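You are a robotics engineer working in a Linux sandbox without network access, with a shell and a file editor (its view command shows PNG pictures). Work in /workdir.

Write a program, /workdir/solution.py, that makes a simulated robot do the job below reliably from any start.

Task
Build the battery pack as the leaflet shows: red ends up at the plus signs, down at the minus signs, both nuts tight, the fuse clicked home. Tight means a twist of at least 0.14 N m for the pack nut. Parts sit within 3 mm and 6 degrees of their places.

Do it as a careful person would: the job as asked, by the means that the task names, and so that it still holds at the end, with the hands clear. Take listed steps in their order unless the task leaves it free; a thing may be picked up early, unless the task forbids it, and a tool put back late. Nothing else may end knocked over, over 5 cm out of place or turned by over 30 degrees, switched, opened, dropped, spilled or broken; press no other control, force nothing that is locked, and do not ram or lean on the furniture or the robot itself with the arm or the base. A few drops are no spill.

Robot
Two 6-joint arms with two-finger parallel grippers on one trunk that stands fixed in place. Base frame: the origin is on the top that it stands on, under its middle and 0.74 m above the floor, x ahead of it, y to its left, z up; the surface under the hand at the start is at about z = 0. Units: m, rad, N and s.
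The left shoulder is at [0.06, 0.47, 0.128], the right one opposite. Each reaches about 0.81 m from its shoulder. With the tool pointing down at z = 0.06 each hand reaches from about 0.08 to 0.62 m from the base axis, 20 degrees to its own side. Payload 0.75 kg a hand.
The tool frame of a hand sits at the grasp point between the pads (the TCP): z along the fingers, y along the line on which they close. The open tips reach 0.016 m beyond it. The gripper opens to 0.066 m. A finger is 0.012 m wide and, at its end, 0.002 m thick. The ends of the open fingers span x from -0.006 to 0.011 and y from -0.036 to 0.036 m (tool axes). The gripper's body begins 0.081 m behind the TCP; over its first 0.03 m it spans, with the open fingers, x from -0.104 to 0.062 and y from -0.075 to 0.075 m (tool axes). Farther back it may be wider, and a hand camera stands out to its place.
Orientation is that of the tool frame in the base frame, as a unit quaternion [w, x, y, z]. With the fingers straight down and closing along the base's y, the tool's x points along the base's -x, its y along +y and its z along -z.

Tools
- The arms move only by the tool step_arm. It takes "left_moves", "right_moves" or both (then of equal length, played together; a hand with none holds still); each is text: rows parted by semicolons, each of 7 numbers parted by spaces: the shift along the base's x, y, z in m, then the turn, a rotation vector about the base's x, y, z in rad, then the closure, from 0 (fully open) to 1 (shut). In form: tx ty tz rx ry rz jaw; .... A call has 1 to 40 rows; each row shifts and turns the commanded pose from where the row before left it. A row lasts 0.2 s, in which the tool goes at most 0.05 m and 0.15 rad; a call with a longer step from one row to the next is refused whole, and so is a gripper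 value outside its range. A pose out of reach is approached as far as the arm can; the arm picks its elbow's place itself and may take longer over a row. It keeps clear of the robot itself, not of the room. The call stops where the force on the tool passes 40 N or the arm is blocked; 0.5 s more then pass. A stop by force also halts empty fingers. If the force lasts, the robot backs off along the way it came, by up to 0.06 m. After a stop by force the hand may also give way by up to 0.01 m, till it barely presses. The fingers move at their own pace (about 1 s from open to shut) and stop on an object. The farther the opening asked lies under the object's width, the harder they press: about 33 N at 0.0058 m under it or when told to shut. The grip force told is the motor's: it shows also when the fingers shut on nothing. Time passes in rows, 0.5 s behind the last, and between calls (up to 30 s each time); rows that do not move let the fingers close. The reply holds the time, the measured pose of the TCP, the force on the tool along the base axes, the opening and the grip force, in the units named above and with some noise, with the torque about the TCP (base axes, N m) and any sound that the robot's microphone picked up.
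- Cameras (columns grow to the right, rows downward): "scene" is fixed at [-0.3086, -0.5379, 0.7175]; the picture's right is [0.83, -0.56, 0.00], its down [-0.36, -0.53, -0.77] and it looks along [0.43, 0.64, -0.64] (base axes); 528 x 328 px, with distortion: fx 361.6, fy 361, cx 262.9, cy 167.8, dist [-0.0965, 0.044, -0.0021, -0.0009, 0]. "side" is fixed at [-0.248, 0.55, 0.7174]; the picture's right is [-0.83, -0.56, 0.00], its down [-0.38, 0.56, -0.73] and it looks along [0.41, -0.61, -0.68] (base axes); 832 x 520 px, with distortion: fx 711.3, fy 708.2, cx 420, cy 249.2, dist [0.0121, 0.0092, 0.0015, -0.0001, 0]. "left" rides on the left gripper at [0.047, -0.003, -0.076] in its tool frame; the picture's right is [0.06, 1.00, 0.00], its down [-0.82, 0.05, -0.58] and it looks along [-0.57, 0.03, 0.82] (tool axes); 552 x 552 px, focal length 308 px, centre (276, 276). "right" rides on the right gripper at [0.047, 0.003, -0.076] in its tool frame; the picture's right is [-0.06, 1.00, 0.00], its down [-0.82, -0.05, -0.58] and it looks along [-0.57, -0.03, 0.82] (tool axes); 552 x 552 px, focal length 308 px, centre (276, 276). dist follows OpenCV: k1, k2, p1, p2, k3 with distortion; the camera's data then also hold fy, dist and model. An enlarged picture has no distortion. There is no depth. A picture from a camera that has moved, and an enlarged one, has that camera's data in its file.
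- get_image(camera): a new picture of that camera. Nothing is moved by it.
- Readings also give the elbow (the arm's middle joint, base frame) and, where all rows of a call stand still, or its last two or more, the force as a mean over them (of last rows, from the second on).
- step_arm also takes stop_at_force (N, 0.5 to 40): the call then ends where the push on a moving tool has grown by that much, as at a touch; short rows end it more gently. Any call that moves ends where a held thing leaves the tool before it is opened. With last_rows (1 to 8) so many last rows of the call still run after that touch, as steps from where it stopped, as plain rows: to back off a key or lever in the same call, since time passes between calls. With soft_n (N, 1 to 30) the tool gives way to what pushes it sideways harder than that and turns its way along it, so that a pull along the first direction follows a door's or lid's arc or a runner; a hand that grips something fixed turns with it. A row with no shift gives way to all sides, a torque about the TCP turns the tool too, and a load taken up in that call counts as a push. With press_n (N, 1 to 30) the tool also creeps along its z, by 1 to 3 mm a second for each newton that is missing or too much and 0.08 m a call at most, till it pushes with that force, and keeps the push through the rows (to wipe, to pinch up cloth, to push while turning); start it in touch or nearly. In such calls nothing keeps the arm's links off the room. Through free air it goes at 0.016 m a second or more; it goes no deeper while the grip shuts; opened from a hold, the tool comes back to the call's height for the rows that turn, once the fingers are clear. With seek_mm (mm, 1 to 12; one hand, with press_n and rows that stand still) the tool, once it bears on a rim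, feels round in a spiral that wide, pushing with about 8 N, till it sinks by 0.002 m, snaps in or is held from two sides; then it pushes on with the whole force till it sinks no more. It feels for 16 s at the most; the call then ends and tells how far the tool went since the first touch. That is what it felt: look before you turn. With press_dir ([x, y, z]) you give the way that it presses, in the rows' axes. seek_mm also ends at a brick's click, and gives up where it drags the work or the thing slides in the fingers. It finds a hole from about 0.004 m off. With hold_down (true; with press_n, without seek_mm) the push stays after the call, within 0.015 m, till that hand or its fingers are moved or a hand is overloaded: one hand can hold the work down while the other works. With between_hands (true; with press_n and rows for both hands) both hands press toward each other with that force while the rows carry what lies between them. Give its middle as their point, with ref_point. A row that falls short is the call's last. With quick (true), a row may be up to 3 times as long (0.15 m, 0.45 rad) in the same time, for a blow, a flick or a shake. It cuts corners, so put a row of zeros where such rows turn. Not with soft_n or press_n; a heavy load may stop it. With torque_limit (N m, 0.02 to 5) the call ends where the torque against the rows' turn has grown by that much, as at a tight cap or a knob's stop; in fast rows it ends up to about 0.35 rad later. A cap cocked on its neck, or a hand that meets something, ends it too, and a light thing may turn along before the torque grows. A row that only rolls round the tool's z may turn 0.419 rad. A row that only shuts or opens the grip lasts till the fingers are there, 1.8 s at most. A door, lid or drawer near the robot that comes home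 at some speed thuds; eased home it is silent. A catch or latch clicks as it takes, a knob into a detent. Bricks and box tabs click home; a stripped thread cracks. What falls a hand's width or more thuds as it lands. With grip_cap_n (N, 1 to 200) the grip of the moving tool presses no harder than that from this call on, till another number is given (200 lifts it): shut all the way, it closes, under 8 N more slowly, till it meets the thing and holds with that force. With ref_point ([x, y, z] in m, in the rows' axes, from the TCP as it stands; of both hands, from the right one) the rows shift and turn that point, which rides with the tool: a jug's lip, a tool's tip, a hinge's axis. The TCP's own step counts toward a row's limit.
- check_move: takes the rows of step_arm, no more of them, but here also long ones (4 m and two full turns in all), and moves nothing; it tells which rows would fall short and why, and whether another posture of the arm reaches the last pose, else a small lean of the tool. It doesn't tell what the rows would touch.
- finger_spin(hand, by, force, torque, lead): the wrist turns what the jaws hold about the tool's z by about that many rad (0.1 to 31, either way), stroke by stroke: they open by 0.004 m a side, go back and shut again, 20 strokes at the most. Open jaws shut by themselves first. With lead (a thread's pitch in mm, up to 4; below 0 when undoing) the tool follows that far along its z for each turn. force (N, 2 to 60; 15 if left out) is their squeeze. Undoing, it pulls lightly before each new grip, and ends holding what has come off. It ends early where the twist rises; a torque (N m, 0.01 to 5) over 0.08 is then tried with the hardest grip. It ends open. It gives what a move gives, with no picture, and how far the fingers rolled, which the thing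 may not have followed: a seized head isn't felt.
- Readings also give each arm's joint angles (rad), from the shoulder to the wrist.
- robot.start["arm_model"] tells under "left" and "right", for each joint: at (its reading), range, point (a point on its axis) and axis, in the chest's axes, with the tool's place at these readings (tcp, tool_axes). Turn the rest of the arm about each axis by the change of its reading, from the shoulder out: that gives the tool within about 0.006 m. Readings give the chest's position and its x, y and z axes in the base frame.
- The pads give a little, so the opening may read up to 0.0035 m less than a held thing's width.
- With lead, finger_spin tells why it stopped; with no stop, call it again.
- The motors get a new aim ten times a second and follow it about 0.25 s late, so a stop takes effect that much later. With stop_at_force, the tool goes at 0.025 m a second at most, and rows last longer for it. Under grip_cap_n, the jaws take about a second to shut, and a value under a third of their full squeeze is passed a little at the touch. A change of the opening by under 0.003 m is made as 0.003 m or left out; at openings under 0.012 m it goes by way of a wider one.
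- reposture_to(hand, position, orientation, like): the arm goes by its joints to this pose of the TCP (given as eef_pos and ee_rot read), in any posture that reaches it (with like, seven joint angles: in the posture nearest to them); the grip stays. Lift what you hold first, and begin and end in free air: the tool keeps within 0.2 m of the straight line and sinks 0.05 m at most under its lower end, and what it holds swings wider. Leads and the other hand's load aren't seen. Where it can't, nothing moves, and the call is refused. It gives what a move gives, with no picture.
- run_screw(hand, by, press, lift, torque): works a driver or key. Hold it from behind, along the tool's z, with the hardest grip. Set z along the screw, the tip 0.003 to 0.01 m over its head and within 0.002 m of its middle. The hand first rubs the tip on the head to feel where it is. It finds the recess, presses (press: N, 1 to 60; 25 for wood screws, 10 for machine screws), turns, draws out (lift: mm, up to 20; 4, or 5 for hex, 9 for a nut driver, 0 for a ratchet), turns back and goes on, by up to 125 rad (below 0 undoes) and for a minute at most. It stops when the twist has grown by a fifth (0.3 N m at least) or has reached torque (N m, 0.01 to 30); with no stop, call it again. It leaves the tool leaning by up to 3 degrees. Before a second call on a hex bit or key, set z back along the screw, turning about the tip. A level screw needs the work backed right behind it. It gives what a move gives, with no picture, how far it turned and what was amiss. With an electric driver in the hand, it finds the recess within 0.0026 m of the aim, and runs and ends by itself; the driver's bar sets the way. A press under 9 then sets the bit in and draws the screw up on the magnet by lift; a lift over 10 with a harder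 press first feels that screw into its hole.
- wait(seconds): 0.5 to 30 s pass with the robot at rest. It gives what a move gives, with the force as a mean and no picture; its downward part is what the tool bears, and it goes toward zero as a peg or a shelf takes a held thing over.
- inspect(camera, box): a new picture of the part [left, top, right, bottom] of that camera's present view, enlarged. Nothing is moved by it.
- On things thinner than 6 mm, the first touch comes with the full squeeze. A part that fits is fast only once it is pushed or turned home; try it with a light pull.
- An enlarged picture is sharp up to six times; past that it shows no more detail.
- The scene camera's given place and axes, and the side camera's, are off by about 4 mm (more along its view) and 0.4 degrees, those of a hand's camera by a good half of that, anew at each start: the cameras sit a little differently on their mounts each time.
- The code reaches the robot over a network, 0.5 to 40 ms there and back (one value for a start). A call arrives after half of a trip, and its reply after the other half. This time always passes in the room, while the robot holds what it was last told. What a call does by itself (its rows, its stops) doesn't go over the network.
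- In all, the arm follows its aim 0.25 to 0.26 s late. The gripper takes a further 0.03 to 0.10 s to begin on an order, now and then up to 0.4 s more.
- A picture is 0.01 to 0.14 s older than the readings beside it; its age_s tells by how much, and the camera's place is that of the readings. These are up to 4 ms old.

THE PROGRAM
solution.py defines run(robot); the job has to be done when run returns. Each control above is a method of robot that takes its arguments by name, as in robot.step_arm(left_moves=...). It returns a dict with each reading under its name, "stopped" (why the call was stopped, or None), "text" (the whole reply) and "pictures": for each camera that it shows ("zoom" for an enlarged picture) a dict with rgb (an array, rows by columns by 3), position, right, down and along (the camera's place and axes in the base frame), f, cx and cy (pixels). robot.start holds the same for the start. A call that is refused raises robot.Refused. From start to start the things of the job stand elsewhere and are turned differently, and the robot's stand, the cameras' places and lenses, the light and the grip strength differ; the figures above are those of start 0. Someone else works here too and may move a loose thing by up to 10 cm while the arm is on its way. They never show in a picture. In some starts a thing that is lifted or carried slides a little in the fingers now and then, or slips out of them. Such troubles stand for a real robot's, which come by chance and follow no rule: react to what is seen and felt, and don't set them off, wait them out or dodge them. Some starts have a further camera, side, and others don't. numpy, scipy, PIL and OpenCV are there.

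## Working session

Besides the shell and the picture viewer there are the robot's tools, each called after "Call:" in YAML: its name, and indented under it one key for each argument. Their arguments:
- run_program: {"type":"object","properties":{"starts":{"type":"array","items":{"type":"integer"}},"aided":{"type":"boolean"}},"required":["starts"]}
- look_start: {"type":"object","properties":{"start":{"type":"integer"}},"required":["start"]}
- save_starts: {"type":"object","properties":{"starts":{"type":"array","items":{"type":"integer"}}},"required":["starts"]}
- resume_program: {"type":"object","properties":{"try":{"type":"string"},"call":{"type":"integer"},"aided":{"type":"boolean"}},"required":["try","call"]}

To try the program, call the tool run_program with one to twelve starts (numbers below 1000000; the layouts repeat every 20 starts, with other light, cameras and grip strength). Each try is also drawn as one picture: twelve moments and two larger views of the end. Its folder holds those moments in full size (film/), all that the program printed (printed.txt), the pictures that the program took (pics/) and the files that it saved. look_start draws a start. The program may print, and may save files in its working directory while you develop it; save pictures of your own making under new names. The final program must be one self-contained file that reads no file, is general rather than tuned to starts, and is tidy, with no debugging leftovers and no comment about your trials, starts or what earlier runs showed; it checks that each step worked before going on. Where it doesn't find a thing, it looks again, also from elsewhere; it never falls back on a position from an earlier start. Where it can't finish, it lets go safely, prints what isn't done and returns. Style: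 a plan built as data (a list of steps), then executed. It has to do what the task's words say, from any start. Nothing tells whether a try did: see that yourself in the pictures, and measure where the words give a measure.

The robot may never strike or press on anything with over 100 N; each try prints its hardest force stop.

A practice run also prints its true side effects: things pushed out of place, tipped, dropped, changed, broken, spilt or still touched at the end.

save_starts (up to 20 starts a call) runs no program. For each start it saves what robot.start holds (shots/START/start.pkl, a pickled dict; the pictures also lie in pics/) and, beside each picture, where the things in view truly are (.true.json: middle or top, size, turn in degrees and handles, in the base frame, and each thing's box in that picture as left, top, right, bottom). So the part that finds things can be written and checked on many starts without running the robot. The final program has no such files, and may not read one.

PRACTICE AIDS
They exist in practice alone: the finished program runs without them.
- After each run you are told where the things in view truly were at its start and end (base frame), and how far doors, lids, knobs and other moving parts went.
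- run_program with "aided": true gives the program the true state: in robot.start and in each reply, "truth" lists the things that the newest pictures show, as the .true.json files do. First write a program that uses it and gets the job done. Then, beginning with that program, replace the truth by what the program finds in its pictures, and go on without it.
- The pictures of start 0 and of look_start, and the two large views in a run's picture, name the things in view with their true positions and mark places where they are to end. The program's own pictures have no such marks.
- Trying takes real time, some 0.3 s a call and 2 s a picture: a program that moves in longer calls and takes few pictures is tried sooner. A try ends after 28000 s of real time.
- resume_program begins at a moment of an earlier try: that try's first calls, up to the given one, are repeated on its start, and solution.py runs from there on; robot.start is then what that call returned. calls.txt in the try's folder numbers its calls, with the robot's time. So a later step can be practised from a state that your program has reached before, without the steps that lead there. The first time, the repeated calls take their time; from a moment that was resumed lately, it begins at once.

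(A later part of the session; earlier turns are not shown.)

```bash
cd /workdir/dev; cat src/e_arm.py
```

```text
# ---------------------------------------------------------------- moving the arms

FAST, STEADY, SLOW = (0.036, 0.13), (0.016, 0.08), (0.004, 0.03)
STILL = np.array([0.015, 0.02, 0.03, 0.04, 0.04, 0.08]) * DEG
# A joint trails its aim by its friction, which grows with the weight that it bears, and sags under that weight.
FRICTION = np.array([0.11, 0.6, 0.58, 0.09, 0.21, 0.17]) * DEG
FRICTION_BY_WEIGHT = np.array([0, 0.095, -0.065, -0.052, 0.188, 0]) * DEG
SAG = np.array([0, -0.252, -0.115, -0.822, -0.4, 0]) * DEG
STIFFNESS = np.array([43, 265, 227, 10.4, 37, 10.4])
JOINT_SCATTER, AIM_SCATTER = np.full(6, 0.07 * DEG), np.r_[np.array([0.5, 0.5, 1.0]) * MM, [0.1 * DEG] * 3]
# A move that ends farther off than this (in variances) puts the known aim in doubt.
SURPRISING = 30


class Trouble(Exception):
    """Something did not go as planned."""


class Blocked(Trouble):
    """An arm has no way to where it is wanted."""


def told_camera(picture):
    axes = np.array([picture[name] for name in ("right", "down", "along")]).T
    return pose(picture["position"], Rotation.from_matrix(axes).as_matrix())


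class Arm:
    """One arm. Its joints trail their aims, so each aim leads its joint; a Kalman filter keeps track of the aim."""

    def __init__(self, robot, side):
        self.side, self.chain = side, Chain(side)
        self.offsets, self.mount, self.jaw = np.zeros(6), MOUNTS[side], 0.0
        self.load, self.grasp, self.grip = None, None, np.eye(4)
        lens = robot.start["pictures"][side]
        self.focus, self.centre, self.size = lens["f"], (lens["cx"], lens["cy"]), np.array(lens["rgb"].shape[1::-1])
        self.note(robot.start)
        self.told_mount = inv(self.chain.tool(self.read)) @ told_camera(lens)
        self.resync()

    def note(self, reply):
        w, x, y, z = reply[self.side + "_ee_rot"]
        self.read, self.width = np.array(reply[self.side + "_joint angles"])[JOINTS], reply[self.side + "_gripper_width"]
        self.locate(pose(reply[self.side + "_eef_pos"], Rotation.from_quat([x, y, z, w]).as_matrix()))

    def locate(self, told):
        """Refine the joints' readings by the tool's pose, which is told more finely."""
        trust = np.repeat([10.0, 0.7], 3)
        slopes = trust[:, None] * self.chain.jacobian(self.read)
        error = trust * gap_between(self.chain.tool(self.read), told)
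        self.read = self.read + np.linalg.solve(slopes.T @ slopes + np.eye(6), slopes.T @ error)
        if self.load:
            self.load.pose = self.tool @ self.grip

    def resync(self):
        """Take it that the aim just holds the arm where it stands, as it does after a call that the robot steered."""
        self.bias, self.ways = np.zeros(6), np.zeros(6)
        self.aimed = self.read + self.lead(self.joints, self.ways)
        self.aim = self.chain.tool(self.aimed)
        self.doubt = np.diag(np.r_[within((1.5, 1.5, 4), (0.5, 0.5, 0.5)), JOINT_SCATTER] ** 2)

    @property
    def joints(self):
        return self.read + self.offsets

    @property
    def tool(self):
        return self.chain.tool(self.joints)

    @property
    def camera(self):
        return self.tool @ self.mount

    @property
    def rolled(self):
        """The wrist's roll, counted in the way that tightens a nut."""
        return -self.chain.sign * self.read[5]

    def outlook(self, tool, cover):
        """A blank picture from this hand's camera at a tool pose, which tells what would be in sight."""
        blank = dict(rgb=np.zeros((*self.size[::-1], 1)), f=self.focus, cx=self.centre[0], cy=self.centre[1])
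        return View(blank, tool @ self.mount, [(Hand.at(self.width).cover, tool), *cover])

    def lead(self, q, ways):
        """How far the aims have to be ahead of joints that move in these ways."""
        weight = self.chain.gravity(q)
        return self.bias + SAG * weight + ways * (FRICTION + FRICTION_BY_WEIGHT * np.abs(weight))

    def line(self, goal, start=None):
        """Joint angles along the straight way to a pose, or None where it is out of reach."""
        path = [self.joints if start is None else start]
        here = self.chain.tool(path[0])
        way = gap_between(here, goal)
        count = int(max(norm(way[:3]) / 0.01, norm(way[3:]) / 0.08)) + 1
        for share in np.arange(1, count + 1) / count:
            q = self.chain.solve(between(here, goal, share))
            if q is None or np.abs(q - path[-1]).max() > 0.6:
                return None
            path.append(q)
        return path

    def rise(self, start, height):
        """Joint angles along the way up to a height: straight up or, at the end of the reach, by the shoulder alone."""
        tool = self.chain.tool(start)
        lift = max(0.0, height - tool[2, 3])
        swung = start - (0, lift / norm((tool[:3, 3] - self.chain.shoulder)[:2]), 0, 0, 0, 0)
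        return self.line(shifted(tool, lift * EZ), start) or self.sweep(swung, start)

    def sweep(self, goal, start=None):
        """Joint angles along the way to other joint angles."""
        start = self.joints if start is None else start
        return list(np.linspace(start, goal, int(np.abs(goal - start).max() / 0.05) + 2))

    def aims_for(self, path, pace):
        """One aim for each row, easing in and out, and the way in which each joint moves last."""
        path, tools = np.array(path), [self.chain.tool(q) for q in path]
        steps = [gap_between(a, b) for a, b in zip(tools, tools[1:])]
        rows = np.r_[0, np.cumsum([max(norm(s[:3]) / pace[0], norm(s[3:]) / pace[1], 1e-9) for s in steps])]
        speeds = np.r_[0.5, np.ones(int(np.ceil(rows[-1] - 1.2))), 0.5, 0.2] if rows[-1] > 0.7 else np.array([2.0, 1.0])
        marks = np.r_[0, np.cumsum(speeds)] * rows[-1] / speeds.sum()
        stops = np.stack([np.interp(marks, rows, column) for column in path.T], axis=1)
        ways = np.sign(np.diff(stops, axis=0)) * (np.ptp(stops, axis=0) > STILL)
        return [q - self.offsets + self.lead(q, way) for q, way in zip(stops[1:], ways)], ways[-1]

    def rows_for(self, aims):
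        rows = []
        for q in aims:
            goal = self.chain.tool(q)
            way = gap_between(self.aim, goal)
            for left in range(int(max(norm(way[:3]) / 0.048, norm(way[3:]) / 0.145)) + 1, 0, -1):
                step = np.round(gap_between(self.aim, goal) / left, 4)
                self.aim = pose(self.aim[:3, 3] + step[:3], rot(step[3:]) @ self.aim[:3, :3])
                rows.append(step)
            self.aimed = q
        return rows

    def scatter(self):
        """The covariance of where the joints come to rest."""
        slopes = np.linalg.inv(self.chain.jacobian(self.aimed)) * AIM_SCATTER
        return slopes @ slopes.T + np.diag(JOINT_SCATTER ** 2)

    def learn(self, before, ways):
        """Correct what is known of the aim, and of each joint's own bias, by where a move in free air has ended."""
        fading, used = np.exp(-norm(self.read - before) / 0.4 - 0.05), ways * (self.read - before) > 0.04 * DEG
        keeps, fresh = np.r_[np.ones(6), [fading] * 6], np.r_[np.zeros(6), (1 - fading ** 2) * JOINT_SCATTER ** 2]
        self.bias, self.doubt = fading * self.bias, np.outer(keeps, keeps) * self.doubt + np.diag(fresh)
        to_base = np.block([[np.eye(3), np.zeros((3, 3))], [np.zeros((3, 3)), self.aim[:3, :3]]])
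        slopes = np.hstack([np.linalg.solve(self.chain.jacobian(self.aimed), to_base), -np.eye(6)])[used]
        miss, scatter = (self.read + self.lead(self.joints, ways) - self.aimed)[used], self.scatter()[np.ix_(used, used)]
        if miss @ np.linalg.solve(slopes @ self.doubt @ slopes.T + scatter, miss) > SURPRISING:
            self.doubt[:6, :6] += np.diag(within((1, 1, 1.6), (0.2, 0.2, 0.2)) ** 2)
        gain = self.doubt @ slopes.T @ np.linalg.inv(slopes @ self.doubt @ slopes.T + scatter)
        step = gain @ miss
        log_lag(self, before, ways)  #dev
        self.doubt -= gain @ slopes @ self.doubt
        self.aim = pose(self.aim[:3, 3] + step[:3], self.aim[:3, :3] @ rot(step[3:6]))
        self.bias += step[6:]

    def correction(self, goal, point, slack):
        """The step that brings a point of the tool to its place, with few joints moving and fewer turning round."""
        error = gap_between(self.tool @ pose(point), goal @ pose(point)) / slack
        slopes, scatter = self.chain.jacobian(self.joints, point) / slack[:, None], self.scatter()
        best = (np.inf, None)
        for used in map(np.array, itertools.product((0.0, 1.0), repeat=6)):
            some = slopes * used
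            step = np.linalg.solve(some.T @ some + 25 * np.eye(6), some.T @ error)
            turning = np.diag((step * self.ways <= 0) * (0.15 * FRICTION) ** 2)
            cost = np.sum((error - some @ step) ** 2) + 0.6 * np.trace(some @ (scatter + turning) @ some.T)
            best = min(best, (cost, step), key=lambda pair: pair[0])
        return best[1]


class Body:
    """Both arms, and the calls that move them."""

    def __init__(self, robot):
        self.robot, self.reply = robot, robot.start
        self.left, self.right = self.arms = Arm(robot, "left"), Arm(robot, "right")

    def other(self, arm):
        return self.right if arm is self.left else self.left

    def call(self, control, **arguments):
        try:
            self.reply = getattr(self.robot, control)(**arguments)
        except self.robot.Refused as refusal:
            raise Trouble(f"{control} was refused: {refusal}") from refusal
        for arm in self.arms:
            arm.note(self.reply)
        return self.reply

    def play(self, rows, **options):
        """Play rows (by arm) together; tells why they were stopped, if they were."""
        count = max(len(some) for some in rows.values())
        for first in range(0, count, 40):
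            texts = {}
            for arm, some in rows.items():
                some = (list(some) + [np.zeros(6)] * count)[first:min(count, first + 40)]
                texts[arm.side + "_moves"] = ";".join(" ".join(f"{x:.4f}" for x in (*row, arm.jaw)) for row in some)
            reply = self.call("step_arm", **texts, **options)
            stopped = reply["stopped"] or "out of reach" * ("out of reach" in reply["text"])
            for arm in rows if stopped else ():
                arm.resync()
            for arm in self.arms:
                if arm.load and (arm.width < 0.0015 or arm in rows and "left the tool" in stopped):
                    self.lose(arm)
            if stopped:
                return stopped
        return None

    def lose(self, arm):
        thing, arm.load = arm.load, None
        thing.sure = self.other(arm).load is thing
        if not thing.sure:
            thing.pose, thing.fallen = shifted(thing.pose, -thing.corners[:, 2].min() * EZ), thing.kind in LOOSE
        raise Trouble(f"the {thing} slipped out of the fingers")

    def follow(self, routes, pace=FAST, free=True):
        """Move arms along routes (paths of joint angles, one after another); free: they touch nothing at the end."""
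        rows, ends = {}, {}
        for arm, route in routes.items():
            plans = [arm.aims_for(path, pace) for path in route]
            rows[arm] = arm.rows_for([aim for aims, _ in plans for aim in aims]) + [np.zeros(6)] * (2 if pace is FAST else 1)
            ends[arm] = route[-1][0] - arm.offsets, plans[-1][1]
            arm.ways = np.where(plans[-1][1], plans[-1][1], arm.ways)
        stopped = self.play(rows)
        if stopped:
            raise (Blocked if stopped == "out of reach" else Trouble)(f"a move was stopped: {stopped}")
        for arm in routes if free else ():
            arm.learn(*ends[arm])

    def straight(self, arm, goal, pace=STEADY, free=True):
        path = arm.line(goal)
        if path is None:
            raise Blocked(f"the {arm.side} arm does not reach")
        self.follow({arm: [path]}, pace, free)

    def steer(self, arm, goal, point, slack, free=True):
        """One short step toward a pose; tells the shift and turn that a point of the tool then still lacks."""
        self.follow({arm: [[arm.joints, arm.joints + arm.correction(goal, point, slack)]]}, STEADY, free)
        error = gap_between(arm.tool @ pose(point), goal @ pose(point))
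        trace("     steer", error * np.repeat([1e3, 57.3], 3))  #dev
        return error

    def settle(self, arm, goal, point, slack, tries):
        """Correct the pose in free air till a point of the tool is at its place, within slack."""
        error = gap_between(arm.tool @ pose(point), goal @ pose(point))
        for _ in range(tries):
            if norm(error / slack) < 1.25:
                break
            error = self.steer(arm, goal, point, slack)
            if norm(error[:3]) > 0.007:
                raise Trouble(f"the {arm.side} hand is held up")

    def set_jaw(self, arm, width):
        self.roll(arm, width, 0)

    def roll(self, arm, width, angle, step=0.4, **options):
        """Bring the jaws to a width, then turn the hand about its own axis; tells why that was stopped, if it was."""
        arm.jaw, count = float(np.clip(1 - width / OPENING, 0, 1)), int(np.ceil(abs(angle) / step))
        row = np.r_[0, 0, 0, np.round(arm.aim[:3, 2] * angle / max(count, 1), 4)]
        arm.aim = pose(arm.aim[:3, 3], rot(row[3:] * count) @ arm.aim[:3, :3])
        arm.aimed = arm.aimed - np.r_[np.zeros(5), arm.chain.sign * angle]
        return self.play({arm: [np.zeros(6)] + [row] * count + [np.zeros(6)] * bool(count)}, **options)

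    def press(self, arm, forces):
        """Push straight down with each force (N) in turn till something is heard, then ease off; tells if it was."""
        give = -arm.chain.jacobian(arm.joints, (0, 0, TIP))[2] / STIFFNESS
        start, heard = arm.read + arm.lead(arm.joints, np.zeros(6)), False
        for force in forces:
            stopped = self.play({arm: arm.rows_for(np.linspace(arm.aimed, start + force * give, 3)[1:]) + [np.zeros(6)] * 3})
            heard = any(sound in self.reply["text"] for sound in ("snap", "click"))
            say(self, arm, "press", force, stopped)  #dev
            if stopped or heard or norm(self.reply[arm.side + "_force"]) > 38:
                break
        eased = arm.read + arm.lead(arm.joints, np.zeros(6)) + 6 * give
        self.play({arm: arm.rows_for(np.linspace(arm.aimed, eased, 4)[1:]) + [np.zeros(6)] * 2})
        say(self, arm, "eased")  #dev
        return heard

    def view(self, arm, points=None):
        """A picture from a hand's camera, enlarged to hold the given points."""
        box = None
        if points is not None:
            local = apply(inv(arm.camera), points)
            depth = np.maximum(local[:, 2:], 0.01)
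            pixels = np.clip(arm.centre + arm.focus * local[:, :2] / depth, 0, arm.size)
            least = max(arm.size.min() / 4, 0.085 * arm.focus / depth.mean())
            side = int(min(max(1.15 * np.ptp(pixels, axis=0).max() + 20, least), arm.size.min()))
            corner = np.clip((pixels.min(0) + pixels.max(0) - side) / 2, 0, arm.size - side).astype(int)
            if side < 0.85 * arm.size.min():
                box = [int(x) for x in (*corner, *(corner + side))]
        if box:
            picture = self.robot.inspect(camera=arm.side, box=box)["pictures"]["zoom"]
        else:
            picture = self.robot.get_image(camera=arm.side)["pictures"][arm.side]
        arm.locate(told_camera(picture) @ inv(arm.told_mount))
        return View(picture, arm.camera, [(Hand.at(each.width).cover if each is arm else Hand.at(each.width).shape,
                                           each.tool) for each in self.arms])


class Calibration:
    """Finds the arms' joint offsets and camera mounts from sightings of the fingers and of one standing thing."""

    SPREAD = np.r_[np.tile(np.r_[np.array([0.7, 0.7, 0.7, 4, 4, 4]) * DEG, [2.5 * MM] * 3, [0.25 * DEG] * 3], 2), 1, 1, 1]
    FLOOR = np.diag(np.square([0.15 * MM] * 3 + [0.12 * DEG] * 3))

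    def __init__(self, arms):
        self.arms, self.fingers, self.sightings = arms, [], []
        self.values = np.zeros(27)
        self.set_arms()

    @property
    def thing(self):
        return flat(*self.values[24:26], 0, self.values[26])

    def weight(self, found):
        return np.linalg.inv(4 * np.linalg.inv(found.information + 1e-3 * np.eye(6)) + self.FLOOR)

    def has_fingers(self, arm):
        return any(sighting[0] is arm for sighting in self.fingers)

    def add_fingers(self, arm, view, found):
        self.fingers.append((arm, None, inv(view.camera) @ found.pose, self.weight(found)))

    def add(self, arm, view, found):
        if not self.sightings:
            self.values[24:] = *found.pose[:2, 3], yaw_of(found.pose)
        self.sightings.append((arm, arm.read, inv(view.camera) @ found.pose, self.weight(found)))

    def solve(self):
        """Fit all sightings and set the arms; tells the worst misfit, in standard deviations."""
        for turn in range(10):
            prior = np.r_[self.values[:24], 0, 0, 0]
            stiffness, pull, worst = np.diag(self.SPREAD ** -2), -prior / self.SPREAD ** 2, 0
            for arm, read, seen, weight in self.fingers + self.sightings:
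                first, slopes = 12 * self.arms.index(arm), np.zeros((6, 27))
                expected = inv(MOUNTS[arm.side] @ nudge(self.values[first + 6:first + 12]))
                if read is not None:
                    tool, points, axes = arm.chain.frames(read + self.values[first:first + 6])
                    expected = expected @ inv(tool) @ self.thing
                    slopes[:, first:first + 6] = -twists(self.thing, points, axes)
                    slopes[:3, 24:26], slopes[5, 26] = self.thing[:2, :3].T, 1
                slopes[:, first + 6:first + 12] = -carried(expected)
                error = six_of(inv(expected) @ seen)
                worst = max(worst, np.sqrt(error @ weight @ error))
                weight = weight / (1 + (error @ weight @ error) / 9 * (turn > 3))
                stiffness += slopes.T @ weight @ slopes
                pull += slopes.T @ weight @ error
            self.values += np.linalg.solve(stiffness, pull)
        self.set_arms()
        return worst

    def set_arms(self):
        for arm, values in zip(self.arms, self.values[:24].reshape(2, 12)):
            arm.offsets, arm.mount = values[:6].copy(), MOUNTS[arm.side] @ nudge(values[6:])
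```

```bash
cd /workdir/dev; cat src/g_scene.py; cat src/h_work.py
```

```text
# ---------------------------------------------------------------- finding the things

SEEN, PLAINLY_SEEN = 0.5, 0.8
ROUGH, FALLEN = (30, 30, 20, 4, 4, 20), (30, 30, 3, 14, 14, 20)
# The heights of the table, of the holder's sockets and of the pack's top.
DECKS = (0.0, 0.026, 0.076)


class Thing:
    """A thing, where it was last seen (pose), whether it is still taken to be there (sure), and if it may have fallen."""

    def __init__(self, kind):
        self.kind, self.pose, self.sure, self.fallen = kind, None, False, False

    def __str__(self):
        return self.kind.name

    @property
    def shape(self):
        return self.kind.shape

    @property
    def corners(self):
        return apply(self.pose, self.shape.corners)

    def hides(self, points, view):
        return self.sure and self.shape.hides(*(apply(inv(self.pose), some) for some in (points, view.camera[:3, 3]))).all()

    def way_to(self, T):
        return 0.1 if self.pose is None else norm((self.pose - T)[:3, 3])


def on_table(points):
    return (np.abs(points[..., 1]) < 0.55) & (points[..., 0] > -0.25) & (points[..., 0] < 0.62)


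def between_eyelets(view, z):
    """The middles between small bright rings on a level that lie as far apart as the posts, the plainest first (pixels)."""
    grid = np.dstack(np.meshgrid(np.arange(-0.15, 0.6, MM), np.arange(-0.5, 0.5, MM), z))
    red, radius = view.sample(view.project(grid))[..., 0], np.hypot(*np.mgrid[-10:11, -10:11])
    zones = radius < 2, np.abs(radius - 4.8) < 1.2, np.abs(radius - 9) < 1
    hole, ring, ground = (cv2.filter2D(red, -1, zone / zone.sum()) for zone in zones)
    score = np.minimum(ring - ground, 1.5 * (ring - hole))
    peaks = (score >= cv2.dilate(score, np.ones((9, 9)))) & (score > 38)
    places = grid[peaks][np.argsort(-score[peaks])]
    pairs = itertools.combinations(places[view.shows(places)][:4], 2)
    return [view.project((a + b) / 2) for a, b in pairs if 0.09 < norm(a - b) < 0.125]


def spots(view, kind, deck=0.0):
    """Where on a deck the kind's colours show together, the largest patches first (pixels); without colours, its eyelets."""
    if not kind.colours:
        return between_eyelets(view, deck + 0.014)
    size = kind.reach * view.scale(view.on_level(view.centre * (1, 0.5), 0))
    masks = [view.mask(*HUES[colour]) for colour in kind.colours]
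    mass = np.min([cv2.GaussianBlur(mask, (0, 0), max(0.4 * size, 1.0)) for mask in masks], axis=0)
    peaks = np.argwhere((mass >= cv2.dilate(mass, np.ones((5, 5)))) & (mass > 0.2 / len(masks) ** 2))
    peaks = peaks[np.argsort(-mass[tuple(peaks.T)])][:, ::-1].astype(float)
    places = view.on_level(peaks, deck + (apply(kind.rests[0][0], kind.mark)[2] if kind.reach > 0.02 else 0.01))
    margin = 0.005 * np.array([EX, -EX, EY, -EY, 0 * EX]) * (kind.reach < 0.02)
    chosen = []
    for pixel in peaks[np.all([view.shows(places + step) for step in margin], axis=0) & on_table(places)]:
        if all(norm(pixel - other) > size for other in chosen):
            chosen.append(pixel)
    return chosen


def tint(view, kind, T):
    """The share of a small part's body, round its mark, that shows the kind's colour."""
    core = kind.skin[np.linalg.norm(kind.skin - kind.mark, axis=1) < 1.6 * kind.reach]
    columns, rows = np.clip(view.project(apply(T, 0.4 * kind.mark + 0.6 * core)).round(), 0, view.size - 1).astype(int).T
    return float(view.mask(*HUES[kind.colours[0]])[rows, columns].mean())


def refine(view, shape, guesses, reach, spread, axes=np.eye(3)):
    """The best fit of a shape that lies within reach of one of the guessed poses, square to the axes' z."""
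    fits = []
    for T in snap(view, shape, guesses, reach, axes[:, 2])[:2]:
        wide = np.clip(0.003 * view.scale(T[:3, 3]), 4, 14)
        fits.append((fit(view, shape, T, spread, reaches=(*np.geomspace(wide, 2, 5), 2), axes=axes), T))
    found, T = max(fits, key=lambda pair: pair[0].merit, default=(Fit(guesses[0]), None))
    if min(spread[3:5]) >= 4 and found.share > 0.2:
        found = polish(view, shape, found, spread, T, [spread[3] * share for share in (1.0, 0.45, 0.2)])
    return found


def identify(view, kind, pixel, spread, deck=0.0):
    """The best fit of a kind of thing whose colours show at this pixel.

    A fallen one is also tried end for end, and is taken to lie level where its lean is too slight to be seen.
    """
    fits = []
    for rest in kind.rests + kind.falls * (spread is FALLEN):
        marks = [apply(T, kind.mark) for T in rest]
        guesses = [shifted(T, view.on_level(pixel, deck + mark[2]) - mark) for T, mark in zip(rest, marks)]
        fits.append(refine(view, kind.shape, guesses, kind.reach, spread))
    found = best_of(fits)
    if 0.3 < found.merit < PLAINLY_SEEN:
        found = best_of([found, refine(view, kind.shape, [found.pose], kind.reach, spread)])
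    if spread is FALLEN and found.merit > 0.3:
        flipped = found.pose @ pose(kind.mark, about_y(np.pi)) @ pose(-kind.mark)
        found = max(found, *fits, refine(view, kind.shape, [flipped], 0.003, spread), key=lambda one: one.evidence)
        even = kind.at_rest(found.pose)
        if kind.shape.radius * norm(gap_between(even, found.pose)[3:]) < 0.0035:
            found.pose = refine(view, kind.shape, [even], 0.003, (*spread[:3], 0.5, 0.5, 20)).pose
    return found if found.count > 25 else Fit(found.pose)


def spot_holder(view):
    """The best fit of the holder anywhere in a picture whose camera's pose is only roughly known."""
    return best_of(identify(view, HOLDER, pixel, ROUGH) for pixel in spots(view, HOLDER)[:4])


def centre_leaflet(views, T):
    """Slide the leaflet to where all pictures show its foot against the table, since its ruled lines pass for its sides."""
    ys, profile = np.arange(-0.45, 0.451, 0.005), 0
    for view in views:
        points = apply(T, [[(x, y, z) for y in ys] for x, z in ((-0.012, 0), (0.004, 0.006), (0.008, 0.012))])
        table, *face = view.sample(view.project(points), 1.5) @ WHITE
        profile += view.shows(points[0]) * np.clip(np.max(face, axis=0) / (table + 1) - 1.2, -0.2, 0.2)
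    return T @ pose((0, max(ys[42:-42], key=lambda y: np.sum(profile[np.abs(ys - y) < 0.21]) - 5 * abs(y)), 0))


def find_white(views, kind):
    """The best fit of a large white thing, tried where the table looks whitest."""
    fits = []
    grid = np.array([(x, y, 0) for x in np.arange(0.05, 0.6, 0.03) for y in np.arange(-0.36, 0.37, 0.03)])
    for view in views:
        if kind is LEAFLET:
            places = [(x, y, 0) for x in np.arange(0.25, 0.56, 0.075) for y in np.arange(-0.2, 0.21, 0.1)]
        else:
            whiteness = view.sample(view.project(grid)[None], 18.0)[0] @ WHITE
            places = [grid[np.argmax(whiteness * view.shows(grid))]]
        guesses = [shifted(T, place) for place in places for T in kind.rests[0][1::3]]
        guesses = [T for T in guesses if view.exposure(kind.shape, T) > 0.3]
        for T in snap(view, kind.shape, guesses, 0.07)[:2] if guesses else ():
            turned = [T @ flat(0, 0, 0, turn * DEG) for turn in range(-8, 9, 2)]
            fits.append(refine(view, kind.shape, turned, 0.015, kind.spread))
    found = max(fits, key=lambda found: found.share * np.sqrt(found.count), default=Fit(np.eye(4)))
    if kind is LEAFLET:
        found.pose = centre_leaflet(views, found.pose)
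    return found


class Scene:
    """What is known of the things on the table.

    Anything unknown lies below floor; misses lists (kind, place) wherever a near look did not find a thing,
    and filled the holder's seats that have got their part.
    """

    def __init__(self):
        self.things = [Thing(kind) for kind in (*WHITE_THINGS, HOLDER, *LOOSE) for _ in range(kind.count)]
        self.holder, self.floor, self.misses, self.filled = self.all(HOLDER)[0], 0.1, [], []

    def all(self, kind):
        return [thing for thing in self.things if thing.kind is kind]

    def found(self, kind):
        return [thing for thing in self.all(kind) if thing.sure]

    def built_in(self, kind, T):
        """Tells if what is seen at a pose is a part that already sits in the holder."""
        return any(seat.kind is kind and norm((self.holder.pose @ seat.pose - T)[:3, 3]) < 0.016 for seat in self.filled)

    def cover(self, *without):
        return [(FIXTURES, np.eye(4))] + [(thing.shape, thing.pose) for thing in self.things if thing.sure
                                          and thing not in without and thing.kind not in (CELL_TRAY, LID_TRAY)]

    def distance(self, points, without=(), floor=True):
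        """How far each point is from the table and the things on it."""
        distance = np.minimum(points[:, 2] - self.floor if floor else np.inf, FIXTURES.distance(points))
        for thing in self.things:
            if thing not in without and thing.pose is not None:
                distance = np.minimum(distance, thing.shape.distance(apply(inv(thing.pose), points)))
        return distance

    def find_white_things(self, views):
        for kind in WHITE_THINGS:
            cover = [(thing.shape, thing.pose) for thing in self.things if thing.sure and thing.kind is not kind]
            found, (thing,) = find_white([view.behind(cover) for view in views], kind), self.all(kind)
            trace("  white", kind.name, found.share, found.count, found.pose[:3, 3] / MM, yaw_of(found.pose) / DEG)  #dev
            if found.merit > SEEN:
                thing.pose, thing.sure = found.pose, True

    def likeliest(self, views, kind, spread, tried):
        """The best fit of a kind wherever its colours show and no known thing accounts for that: (merit, pose)."""
        fits = [(0, np.eye(4))]
        taken = [apply(thing.pose, kind.mark) for thing in self.found(kind)]
        looks, decks = ([kind, *kind.backs], DECKS) if spread is FALLEN else ([kind], DECKS[:1])
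        for look, deck, view in itertools.product(looks, decks, views):
            free = view.behind(self.cover())
            pixels = [pixel for pixel in spots(free, look, deck)
                      if not deck or self.holder.hides(view.on_level([pixel], deck - 0.004), view)]
            for pixel in pixels[:kind.count + 3]:
                key = (look, view, spread, deck, *pixel)
                if key not in tried:
                    tried[key] = identify(free, look, pixel, spread, deck)
                    trace("  try", kind.name, spread is FALLEN, deck, pixel, tried[key].merit, tried[key].count, tried[key].pose[:3, 3] / MM, tried[key].pose[2, 2])  #dev
                T = tried[key].pose
                if self.built_in(kind, T) or any(norm((apply(T, kind.mark) - mark)[:2]) < 0.012 for mark in taken):
                    continue
                doubts = sum(of is kind and norm(T[:2, 3] - place) < 0.012 for of, place in self.misses)
                colour = 0.4 * (tint(view, kind, T) - 0.65) if kind is FUSE else 0.0
                trace("  try tint", colour / 0.4 + 0.65)  #dev
                fits.append((tried[key].merit + colour - min(0.15 * doubts, 0.22), T))
                if fits[-1][0] > PLAINLY_SEEN:
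                    return fits[-1]
        return max(fits, key=lambda pair: pair[0])

    def search(self, views, kind, wanted=False):
        """Look for the missing things of a kind; a wanted one that is not where it was last seen may have fallen."""
        tried = {}
        while missing := [thing for thing in self.all(kind) if not thing.sure]:
            merit, T = self.likeliest(views, kind, kind.spread, tried)
            thing = min(missing, key=lambda one: one.way_to(T))
            if thing.fallen or wanted and (merit < SEEN or thing.way_to(T) > 0.008):
                merit, T = max((merit + 0.03, T), self.likeliest(views, kind, FALLEN, tried), key=lambda pair: pair[0])
                merit, thing = merit - 0.03, min(missing, key=lambda one: one.way_to(T))
                thing.fallen = thing.fallen or merit >= SEEN
            if merit < SEEN:
                return
            thing.pose, thing.sure = T, True
            thing.merit = merit  #dev

    def look_again(self, view, thing):
        """The fit of a fallen thing in a picture from near by, at the nearest spot where it shows."""
        kind = thing.kind
        view = view.behind([(other.shape, other.pose) for other in self.found(kind) if other is not thing])
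        deck = max(deck for deck in DECKS if deck <= max(0.0, thing.corners[:, 2].min() + 0.018))
        sightings = []
        for look in (kind, *kind.backs):
            expected = view.project(apply(thing.pose, look.mark))
            pixels = sorted(spots(view, look, deck), key=lambda pixel: norm(pixel - expected))[:3]
            fits = (identify(view, look, pixel, FALLEN, deck) for pixel in pixels)
            sightings += itertools.islice((one for one in fits if one.merit > 0.45 and not self.built_in(kind, one.pose)), 1)
        return max(sightings, key=lambda found: found.evidence, default=None)
# ---------------------------------------------------------------- travelling and looking

FITTED, OFFERED = (4, 4, 3, 0.3, 0.3, 0.3), (5, 5, 5, 3, 3, 3)
TRAVEL_ROOM, WIDE_ROOM = 0.006, 0.02
# Places to look from, for the left hand (the right one's are mirrored): position, yaw and pitch in degrees.
OVERVIEWS = [((0.25, 0.18, 0.3), 0, 0), ((0.07, 0.18, 0.3), 0, 0)]
SIDE_VIEWS = [((0.16, 0.27, 0.2), -70, 10), ((0.3, 0.27, 0.22), -110, 10), ((0.2, 0.04, 0.22), 60, 0),
              ((0.1, 0.1, 0.24), -130, 0), ((0.3, 0.36, 0.25), 0, 0), ((0.0, 0.22, 0.25), -150, 0)]
HOLDER_VIEWS = [((0.0, 0.12, 0.155), -90, 34), ((0.03, 0.07, 0.16), -126, 0), ((-0.06, 0.04, 0.16), -23, 0)]


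def backed(T, distance):
    return T @ pose((0, 0, -distance))


def raised(T, height):
    return shifted(T, height * EZ)


def level(T):
    return flat(*T[:2, 3], 0, yaw_of(T))


def looking(arm, position, yaw, pitch, origin=(0, 0, 0)):
    """A tool pose with the fingers down, leaning forward by pitch, mirrored for the right hand."""
    sign = arm.chain.sign
    return pose(np.array(position) * (1, sign, 1) + origin,
                about_z(sign * yaw * DEG) @ about_y(-pitch * DEG) @ fingers_down(0))


class Traveller(Body):
    """The robot with what it knows of the table: it finds clear ways and looks for things."""

    def __init__(self, robot):
        super().__init__(robot)
        self.scene, self.wanted = Scene(), None
        self.holder, self.mishaps, self.dice = self.scene.holder, 0, np.random.default_rng(0)

    def whim(self):
        """A chance cost that grows with each mishap, so that a step is not tried in the same way again and again."""
        return 0.4 * self.mishaps * self.dice.random()

    def room(self, arm, tool, width, without=(), load=None, apart=None):
        """The spare room round a hand at a tool pose, and round a load given as (thing, grip).

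        apart is the other hand as (tool pose, width); without it that hand is taken to be out of the way.
        """
        hand = Hand.at(width)
        points, needs = hand.skin, hand.room
        if load:
            points = np.vstack([points, apply(load[1], load[0].kind.skin)])
            needs, without = np.r_[needs, np.zeros(len(load[0].kind.skin))], (*without, load[0])
        points = apply(tool, points)
        distance = self.scene.distance(points, without)
        if apart:
            distance = np.minimum(distance, Hand.at(apart[1]).shape.distance(apply(inv(apart[0]), points)))
        return float(np.min(distance - needs))

    def room_to_carry(self, arm, tool):
        return self.room(arm, tool, arm.width, load=(arm.load, arm.grip))

    def room_at(self, arm, q, width):
        other, load = self.other(arm), (arm.load, arm.grip) if arm.load else None
        if not arm.chain.clears_trunk(q):
            return -0.01
        return self.room(arm, arm.chain.tool(q), width, load=load, apart=(other.tool, other.width))

    def routes(self, arm, goal):
        """Ways to some joint angles: direct, by way of higher places or the arm's resting place, and fingers first."""
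        yield [arm.sweep(goal)]
        for by_rest, height in itertools.product((0, 1), (0.1, 0.14, 0.18, 0.23, 0.3)):
            up, down = arm.rise(arm.joints, height), arm.rise(goal, height)
            stops = [up[-1], *[self.resting(arm)] * by_rest, down[-1]]
            paths = [up, *(arm.sweep(b, a) for a, b in zip(stops, stops[1:])), down[::-1]]
            yield [path for path in paths if np.abs(path[-1] - path[0]).max() > 0.004] or paths
        for distance in (0.04, 0.08, 0.12):
            if back := arm.line(backed(arm.chain.tool(goal), distance), goal):
                yield [arm.sweep(back[-1]), back[::-1]]

    def travel(self, arm, goal, opening=None, make_way=True):
        """Take a hand to a pose by a clear way, its empty fingers going to an opening; the other hand makes way."""
        q = arm.chain.solve(goal)
        if q is None:
            raise Blocked(f"the {arm.side} arm does not reach")
        other, width = self.other(arm), max(arm.width, opening or 0)
        if make_way and (norm((other.tool - goal)[:2, 3]) < 0.25 or other.tool[1, 3] * other.chain.sign < 0.08):
            self.rest(other)
        ends = [(arm.chain.tool(end), min(TRAVEL_ROOM, self.room_at(arm, end, width) - 0.001)) for end in (arm.joints, q)]

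        def needed(stop, most):
            tool = arm.chain.tool(stop)
            return min(most, *(room + 0.15 * max(0.0, norm((tool - T)[:3, 3]) - 0.02) for T, room in ends))

        for most in (WIDE_ROOM, TRAVEL_ROOM):
            for route in self.routes(arm, q):
                if all(self.room_at(arm, stop, width) >= needed(stop, most) for path in route for stop in path[1:]):
                    if opening:
                        arm.jaw = 1 - opening / OPENING
                    return self.follow({arm: route})
        raise Blocked(f"no way is clear for the {arm.side} hand")

    def resting(self, arm):
        return arm.chain.solve(looking(arm, (0.15, 0.28, 0.24), -40, 0))

    def rest(self, arm, make_way=True):
        """Take a hand to its resting place; where the other one is in its way, that one goes first."""
        if np.abs(arm.joints - self.resting(arm)).max() > 0.1:
            try:
                self.travel(arm, arm.chain.tool(self.resting(arm)), make_way=False)
            except Blocked:
                if not make_way:
                    raise
                self.rest(self.other(arm), False)
                self.rest(arm, False)

    def tour(self, places, arms):
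        """Pictures from each place that an arm can get to."""
        for place, arm in itertools.product(places, arms):
            try:
                self.travel(arm, looking(arm, *place), None if arm.load else OPENING)
            except Blocked:
                continue
            yield arm, self.view(arm)

    def sight_fingers(self, calibration, arm, view):
        edges, bare, along = finger_edges(arm.width), copy.copy(view), view.camera[:3, 2]
        bare.cover = []
        guesses = snap(bare, edges, [shifted(arm.tool, along * depth * MM) for depth in (-6, -3, 0, 3, 6)], 0.008, along)
        found = best_of(fit(bare, edges, T, (4, 4, 4, 0.3, 0.3, 0.3), arm.tool) for T in guesses)
        keep("fingers", bare, [(edges, found.pose)])  #dev
        if found.share > 0.8:
            calibration.add_fingers(arm, view, found)

    def calibrate(self):
        """Find the arms' true joint angles and cameras from pictures of their fingers and of the holder."""
        calibration, holder, found = Calibration(self.arms), self.holder, Fit(np.eye(4))
        for arm, view in self.tour(OVERVIEWS + SIDE_VIEWS, self.arms):
            if not calibration.has_fingers(arm):
                self.sight_fingers(calibration, arm, view)
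            found = found if found.merit > 0.7 else spot_holder(view)
            if found.merit > 0.7 and all(map(calibration.has_fingers, self.arms)):
                break
        else:
            raise Trouble("the holder or the fingers are not seen")
        holder.pose, holder.sure, misfit = level(found.pose), True, np.inf
        for arm in self.arms:
            reach = 0.05
            for place in HOLDER_VIEWS:
                self.travel(arm, looking(arm, *place, origin=holder.pose[:3, 3]))
                steps = reach * np.array([EX + EY, -EX - EY, EX - EY, EY - EX])
                view = self.view(arm, np.vstack([holder.corners + step for step in steps]))
                guesses = [holder.pose @ flat(0, 0, 0, turn * DEG) for turn in range(-8, 9, 4)]
                found = refine(view, holder.shape, guesses, reach, ROUGH)
                if found.merit < 0.7:
                    view = self.view(arm)
                    found = spot_holder(view)
                keep("calibrate", view, [(holder.shape, found.pose)])  #dev
                if found.merit < 0.65:
                    raise Trouble("the holder is not where it was")
                calibration.add(arm, view, found)
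                misfit, holder.pose, reach = calibration.solve(), calibration.thing, 0.02
                trace("  calibrate", arm.side, found.share, found.count, "misfit", misfit, arm.offsets / DEG, holder.pose[:2, 3] / MM)  #dev
        if misfit > 15:
            raise Trouble("the pictures of the holder disagree")

    def survey(self, *wanted):
        """Find all things anew; look on from other places while one of the wanted kinds is not found."""
        scene, held = self.scene, [arm.load for arm in self.arms]
        for thing in scene.things:
            thing.sure = thing in held or (thing.sure and thing.kind in WHITE_THINGS)
        views = [view for _, view in self.tour(OVERVIEWS, self.arms)]
        if not all(map(scene.found, WHITE_THINGS)):
            scene.find_white_things(views)
        others = self.tour(SIDE_VIEWS, self.arms[::-1])
        while views:
            for kind in (self.holder.kind, *LOOSE):
                scene.search(views, kind, kind is self.wanted)
            for view in views:  #dev
                keep("survey", view, [(t.shape, t.pose) for t in scene.things if t.sure])  #dev
            lacking = [kind for kind in wanted if len(scene.found(kind)) < len(scene.all(kind))]
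            if self.wanted: trace("  surveyed", [(t.sure, t.pose[:3, 3] / MM, t.pose[:3, 2]) for t in scene.all(self.wanted) if t.pose is not None][:2], truly(self, self.wanted.name))  #dev
            views = [view for _, view in itertools.islice(others, 1 if lacking or not self.holder.sure else 0)]
        if not self.holder.sure or not scene.found(LEAFLET):
            raise Trouble("the holder or the leaflet is not seen")
        scene.floor = 0.0

    def sight(self, arm, thing, view=None, reach=0.008, spread=None):
        """Measure from near by where a thing lies."""
        kind, last = thing.kind, level(thing.pose) if thing is self.holder else thing.pose
        view = view or self.view(arm, thing.corners)
        view = view.behind(self.scene.cover(thing if thing in self.scene.things else self.holder))
        turns = (0,) if kind.round else (0, -3, 3, -7, 7)
        guesses = [pose(last[:3, 3], about_z(turn * DEG) @ last[:3, :3]) for turn in turns]
        spread = spread or (kind.spread if thing in self.scene.things else FITTED)
        found = refine(view, kind.shape, guesses, reach, spread)
        if found.merit < 0.65:
            found = best_of([found, refine(view, kind.shape, [*guesses, found.pose], max(2 * reach, kind.reach), spread)])
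        trace("  sight", str(thing), found.share, found.count, "moved", gap_between(thing.pose, found.pose) * np.repeat([1e3, 57.3], 3), found.pose[:3, 3] / MM)  #dev
        keep("sight " + str(thing), view, [(kind.shape, found.pose)])  #dev
        self.note_sighting(thing, found if found.merit > 0.4 else None)

    def note_sighting(self, thing, found):
        thing.sure = found is not None
        if not thing.sure:
            self.scene.misses += [(thing.kind, thing.pose[:2, 3])] * (thing.kind in LOOSE)
            raise Trouble(f"the {thing} is not where it was")
        thing.pose = found.pose
        for holding in self.arms:
            if holding.load is thing:
                holding.grip = inv(holding.tool) @ found.pose

    def hover(self, arm, place):
        """Bring a hand, with its fingers down, to a place."""
        ways = [(norm(q - arm.joints) + 3 * self.whim(), yaw) for yaw in np.arange(0, 360, 30) * DEG
                if (q := arm.chain.solve(pose(place, fingers_down(yaw)))) is not None]
        for _, yaw in sorted(ways):
            if self.room(arm, pose(place, fingers_down(yaw)), OPENING) > TRAVEL_ROOM:
                return self.travel(arm, pose(place, fingers_down(yaw)), None if arm.load else OPENING)
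        raise Blocked(f"the {arm.side} arm does not reach")

    def examine(self, thing):
        """See from near by how a thing lies that may have fallen."""
        middle = apply(thing.pose, thing.shape.middle)
        heights = (0.12, 0.16) if thing.kind.wide else (0.075, 0.13)
        for arm, height in itertools.product(sorted(self.arms, key=lambda arm: norm(arm.chain.shoulder - middle)), heights):
            with contextlib.suppress(Blocked):
                self.hover(arm, middle + height * EZ)
                break
        view = self.view(arm, middle + (thing.shape.radius + 0.025) * np.vstack([np.eye(3), -np.eye(3)]))
        found = self.scene.look_again(view, thing)
        keep("examine", view, [(thing.shape, (found or thing).pose)])  #dev
        trace("  examine", str(thing), found and found.merit, (found or thing).pose[:3, 3] / MM, (found or thing).pose[:3, 2], truly(self, str(thing)))  #dev
        self.note_sighting(thing, found)

    def sight_load(self, arm):
        """Measure how a thing sits in the fingers."""
        thing = arm.load
        view, tool = self.view(arm, thing.corners).behind(self.scene.cover(thing)), arm.tool
        pinch, spread, axes = tool @ pose((0, 0, TIP - arm.grasp.depth / 2)), (2, 2, 0.5, 1.5, 1, 3), tool[:3, [2, 0, 1]]
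        found = refine(view, thing.shape, [thing.pose], 0.002, spread, axes)
        if found.merit < 0.7:
            swung = [pinch @ pose(matrix=about_y(turn * DEG)) @ inv(pinch) @ thing.pose for turn in range(-30, 31, 5)]
            slid = refine(view, thing.shape, swung, 0.012, spread, axes)
            found = slid if slid.merit > found.merit + 0.12 else found
        trace("  in hand", str(thing), found.share, found.count, "off", (np.kron(np.eye(2), tool[:3, :3].T) @ gap_between(thing.pose, found.pose)) * np.repeat([1e3, 57.3], 3), arm.width)  #dev
        keep("in hand " + str(thing), view, [(thing.shape, found.pose)])  #dev
        if found.merit < 0.35:
            raise Trouble(f"the {thing} is not seen in the fingers")
        thing.pose, arm.grip = found.pose, inv(arm.tool) @ found.pose
```

```bash
cd /workdir; ls runs | tail -30; ls runs/038_start17; grep -n -i "snap\|click" runs/038_start17/trace.txt | cut -c1-400; grep -n "press\|eased" runs/038_start17/trace.txt | tail -30 | cut -c1-330
```

```text
036_start17
036_start3
036_start4
036_start5
036_start6
036_start9
037_start200
037_start201
037_start203
037_start208
037_start210
037_start211
037_start215
037_start219
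037_start222
037_start226
037_start229
037_start3
038_start0
038_start1
038_start11
038_start13
038_start16
038_start17
038_start18
038_start2
038_start4
038_start5
038_start7
038_start9
calls.txt
film
film.png
log.pkl
pics
printed.txt
solution.py
trace.txt
1020:[1025  1610]    >> step_arm None ['heard: snap', 'stops so far: 2, the hardest at 40 N']
886:[949  1516]    press 31 None F [1.5, -10.1, 26.8] w 0.004 tip [ -5.07  -7.67 100.84] lean [-0.47 -0.08] lag [-0.14  1.9   1.28 -0.08  0.24 -0.05]
887:[950  1518]    press 35 None F [2.2, -9.9, 29.8] w 0.004 tip [-5.96 -7.39 99.82] lean [-0.44  0.06] lag [-0.23  2.35  1.33 -0.08  0.34 -0.09]
888:[951  1520]    press 39 None F [0.8, -6.0, 32.1] w 0.004 tip [-6.38 -7.2  99.5 ] lean [-0.45  0.14] lag [-0.26  2.79  1.54 -0.14  0.35  0.05]
890:[952  1521]    press 43 stopped in row 4 (left hand): the force on the tool passed its limit at 40 N (the readings are from after the stop); the commanded pose is now the measured one F [1.4, -3.0, 2.2] w 0.004 tip [-6.52 -7.34 99.42] lean [-0.46 -0.07] lag [ 0.   -1.58 -0.35  0.    0.    0.  ]
892:[953  1522]    eased F [-1.5, 1.6, 3.4] w 0.004 tip [-6.66 -6.95 99.49] lean [-0.4   0.04] lag [-0.02 -0.93  0.08 -0.02 -0.08 -0.09]
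915:[967  1538]    press 15 None F [1.7, -6.4, 15.4] w 0.004 tip [-4.13 -8.38 99.61] lean [-1.55  0.69] lag [-0.1   0.06  0.58 -0.15  0.06  0.01]
917:[968  1539]    press 19 None F [0.2, -1.8, 15.6] w 0.004 tip [-4.14 -8.24 99.57] lean [-1.36  0.46] lag [-0.14  0.73  0.47 -0.17  0.48 -0.04]
919:[969  1540]    press 23 None F [2.6, -6.4, 22.4] w 0.004 tip [-4.29 -8.11 99.54] lean [-1.35  0.44] lag [-0.14  1.21  0.65 -0.29  0.52  0.07]
921:[970  1542]    press 27 None F [1.2, -6.4, 25.5] w 0.004 tip [-4.38 -8.14 99.45] lean [-1.36  0.45] lag [-0.15  1.62  0.94 -0.42  0.49  0.07]
923:[971  1544]    press 31 None F [3.6, -11.1, 30.9] w 0.004 tip [-4.62 -7.85 99.26] lean [-1.35  0.49] lag [-0.15  2.08  1.13 -0.52  0.49  0.18]
925:[972  1545]    press 35 None F [2.8, -10.1, 35.7] w 0.004 tip [-4.68 -7.65 99.24] lean [-1.29  0.54] lag [-0.18  2.53  1.37 -0.56  0.46  0.2 ]
927:[973  1547]    press 39 None F [2.1, -8.7, 38.4] w 0.004 tip [-4.61 -7.24 99.34] lean [-1.26  0.57] lag [-0.16  2.98  1.63 -0.64  0.41  0.21]
929:[974  1548]    eased F [0.8, -2.9, 5.7] w 0.004 tip [-4.68 -7.29 99.24] lean [-1.27  0.56] lag [ 0.01 -0.97  0.07 -0.19 -0.02  0.06]
956:[990  1566]    press 15 None F [4.9, -7.0, 15.4] w 0.004 tip [-1.8  -7.23 99.2 ] lean [ 5.05 -2.2 ] lag [ 0.19  0.01  0.8   0.85  0.3  -0.06]
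958:[991  1567]    press 19 None F [4.8, -5.0, 18.4] w 0.004 tip [-1.95 -7.05 99.24] lean [ 4.79 -2.31] lag [ 0.32  0.49  1.04  0.91  0.42 -0.04]
960:[992  1569]    press 23 None F [8.0, -10.7, 19.8] w 0.004 tip [-2.31 -6.7  99.27] lean [ 4.75 -2.38] lag [ 0.34  1.05  1.13  1.22  0.64 -0.04]
962:[993  1570]    press 27 None F [8.0, -12.2, 27.2] w 0.004 tip [-2.59 -6.41 99.22] lean [ 4.34 -2.49] lag [ 0.53  1.53  1.36  1.11  0.73 -0.06]
964:[994  1572]    press 31 None F [8.2, -11.6, 30.4] w 0.004 tip [-2.94 -6.47 99.15] lean [ 4.13 -2.59] lag [ 0.6   2.    1.57  1.23  0.89 -0.05]
966:[995  1574]    press 35 None F [8.0, -7.1, 29.6] w 0.004 tip [-3.27 -6.34 99.16] lean [ 3.78 -2.66] lag [ 0.75  2.45  1.86  1.21  0.94 -0.05]
968:[996  1575]    press 39 None F [8.2, -6.6, 35.0] w 0.004 tip [-3.63 -6.26 99.16] lean [ 3.61 -2.65] lag [0.79 2.88 2.16 1.4  0.95 0.05]
970:[997  1576]    press 43 stopped in row 2 (left hand): the force on the tool passed its limit at 40 N (the readings are from after the stop); the commanded pose is now the measured one F [-1.2, -1.4, 1.3] w 0.004 tip [-3.72 -6.44 99.27] lean [ 3.49 -2.72] lag [ 0.   -1.53 -0.35 -0.02 -0.01  0.  ]
972:[998  1577]    eased F [1.2, -5.8, 6.8] w 0.004 tip [-3.75 -6.35 99.27] lean [ 3.37 -2.74] lag [ 0.06 -0.9   0.11  0.39  0.1  -0.01]
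1009:[1019  1600]    press 15 None F [3.3, -6.0, 13.4] w 0.004 tip [-3.95 -9.56 97.  ] lean [ 3.57 -2.23] lag [ 0.13  0.03  0.74  0.59  0.37 -0.06]
1011:[1020  1602]    press 19 None F [5.1, -11.3, 18.1] w 0.004 tip [-3.77 -9.5  96.15] lean [ 3.43 -2.42] lag [ 0.24  0.49  0.81  0.62  0.78 -0.05]
1013:[1021  1604]    press 23 None F [7.8, -13.2, 18.8] w 0.004 tip [-4.02 -9.2  95.86] lean [ 3.23 -2.42] lag [ 0.33  0.93  1.04  0.65  0.85 -0.04]
1015:[1022  1605]    press 27 None F [6.0, -9.9, 20.4] w 0.004 tip [-4.55 -8.78 95.55] lean [ 3.11 -2.36] lag [ 0.36  1.39  1.23  0.79  0.91 -0.03]
1017:[1023  1606]    press 31 None F [7.3, -14.0, 26.1] w 0.004 tip [-4.67 -8.54 95.13] lean [ 3.09 -2.31] lag [ 0.37  1.79  1.47  1.01  1.   -0.02]
1019:[1024  1608]    press 35 None F [6.7, -7.8, 23.7] w 0.004 tip [-5.07 -8.16 94.94] lean [ 2.9  -2.23] lag [ 0.43  2.21  1.76  1.09  0.97 -0.03]
1021:[1025  1610]    press 39 None F [7.4, -13.1, 32.9] w 0.004 tip [-5.58 -8.16 92.3 ] lean [ 2.48 -2.05] lag [ 0.53  2.35  2.02  0.98  1.07 -0.05]
1023:[1026  1611]    eased F [2.2, -4.1, 4.6] w 0.004 tip [-5.7  -8.38 92.16] lean [ 2.45 -2.18] lag [ 0.   -0.86  0.02  0.29  0.32  0.04]
```

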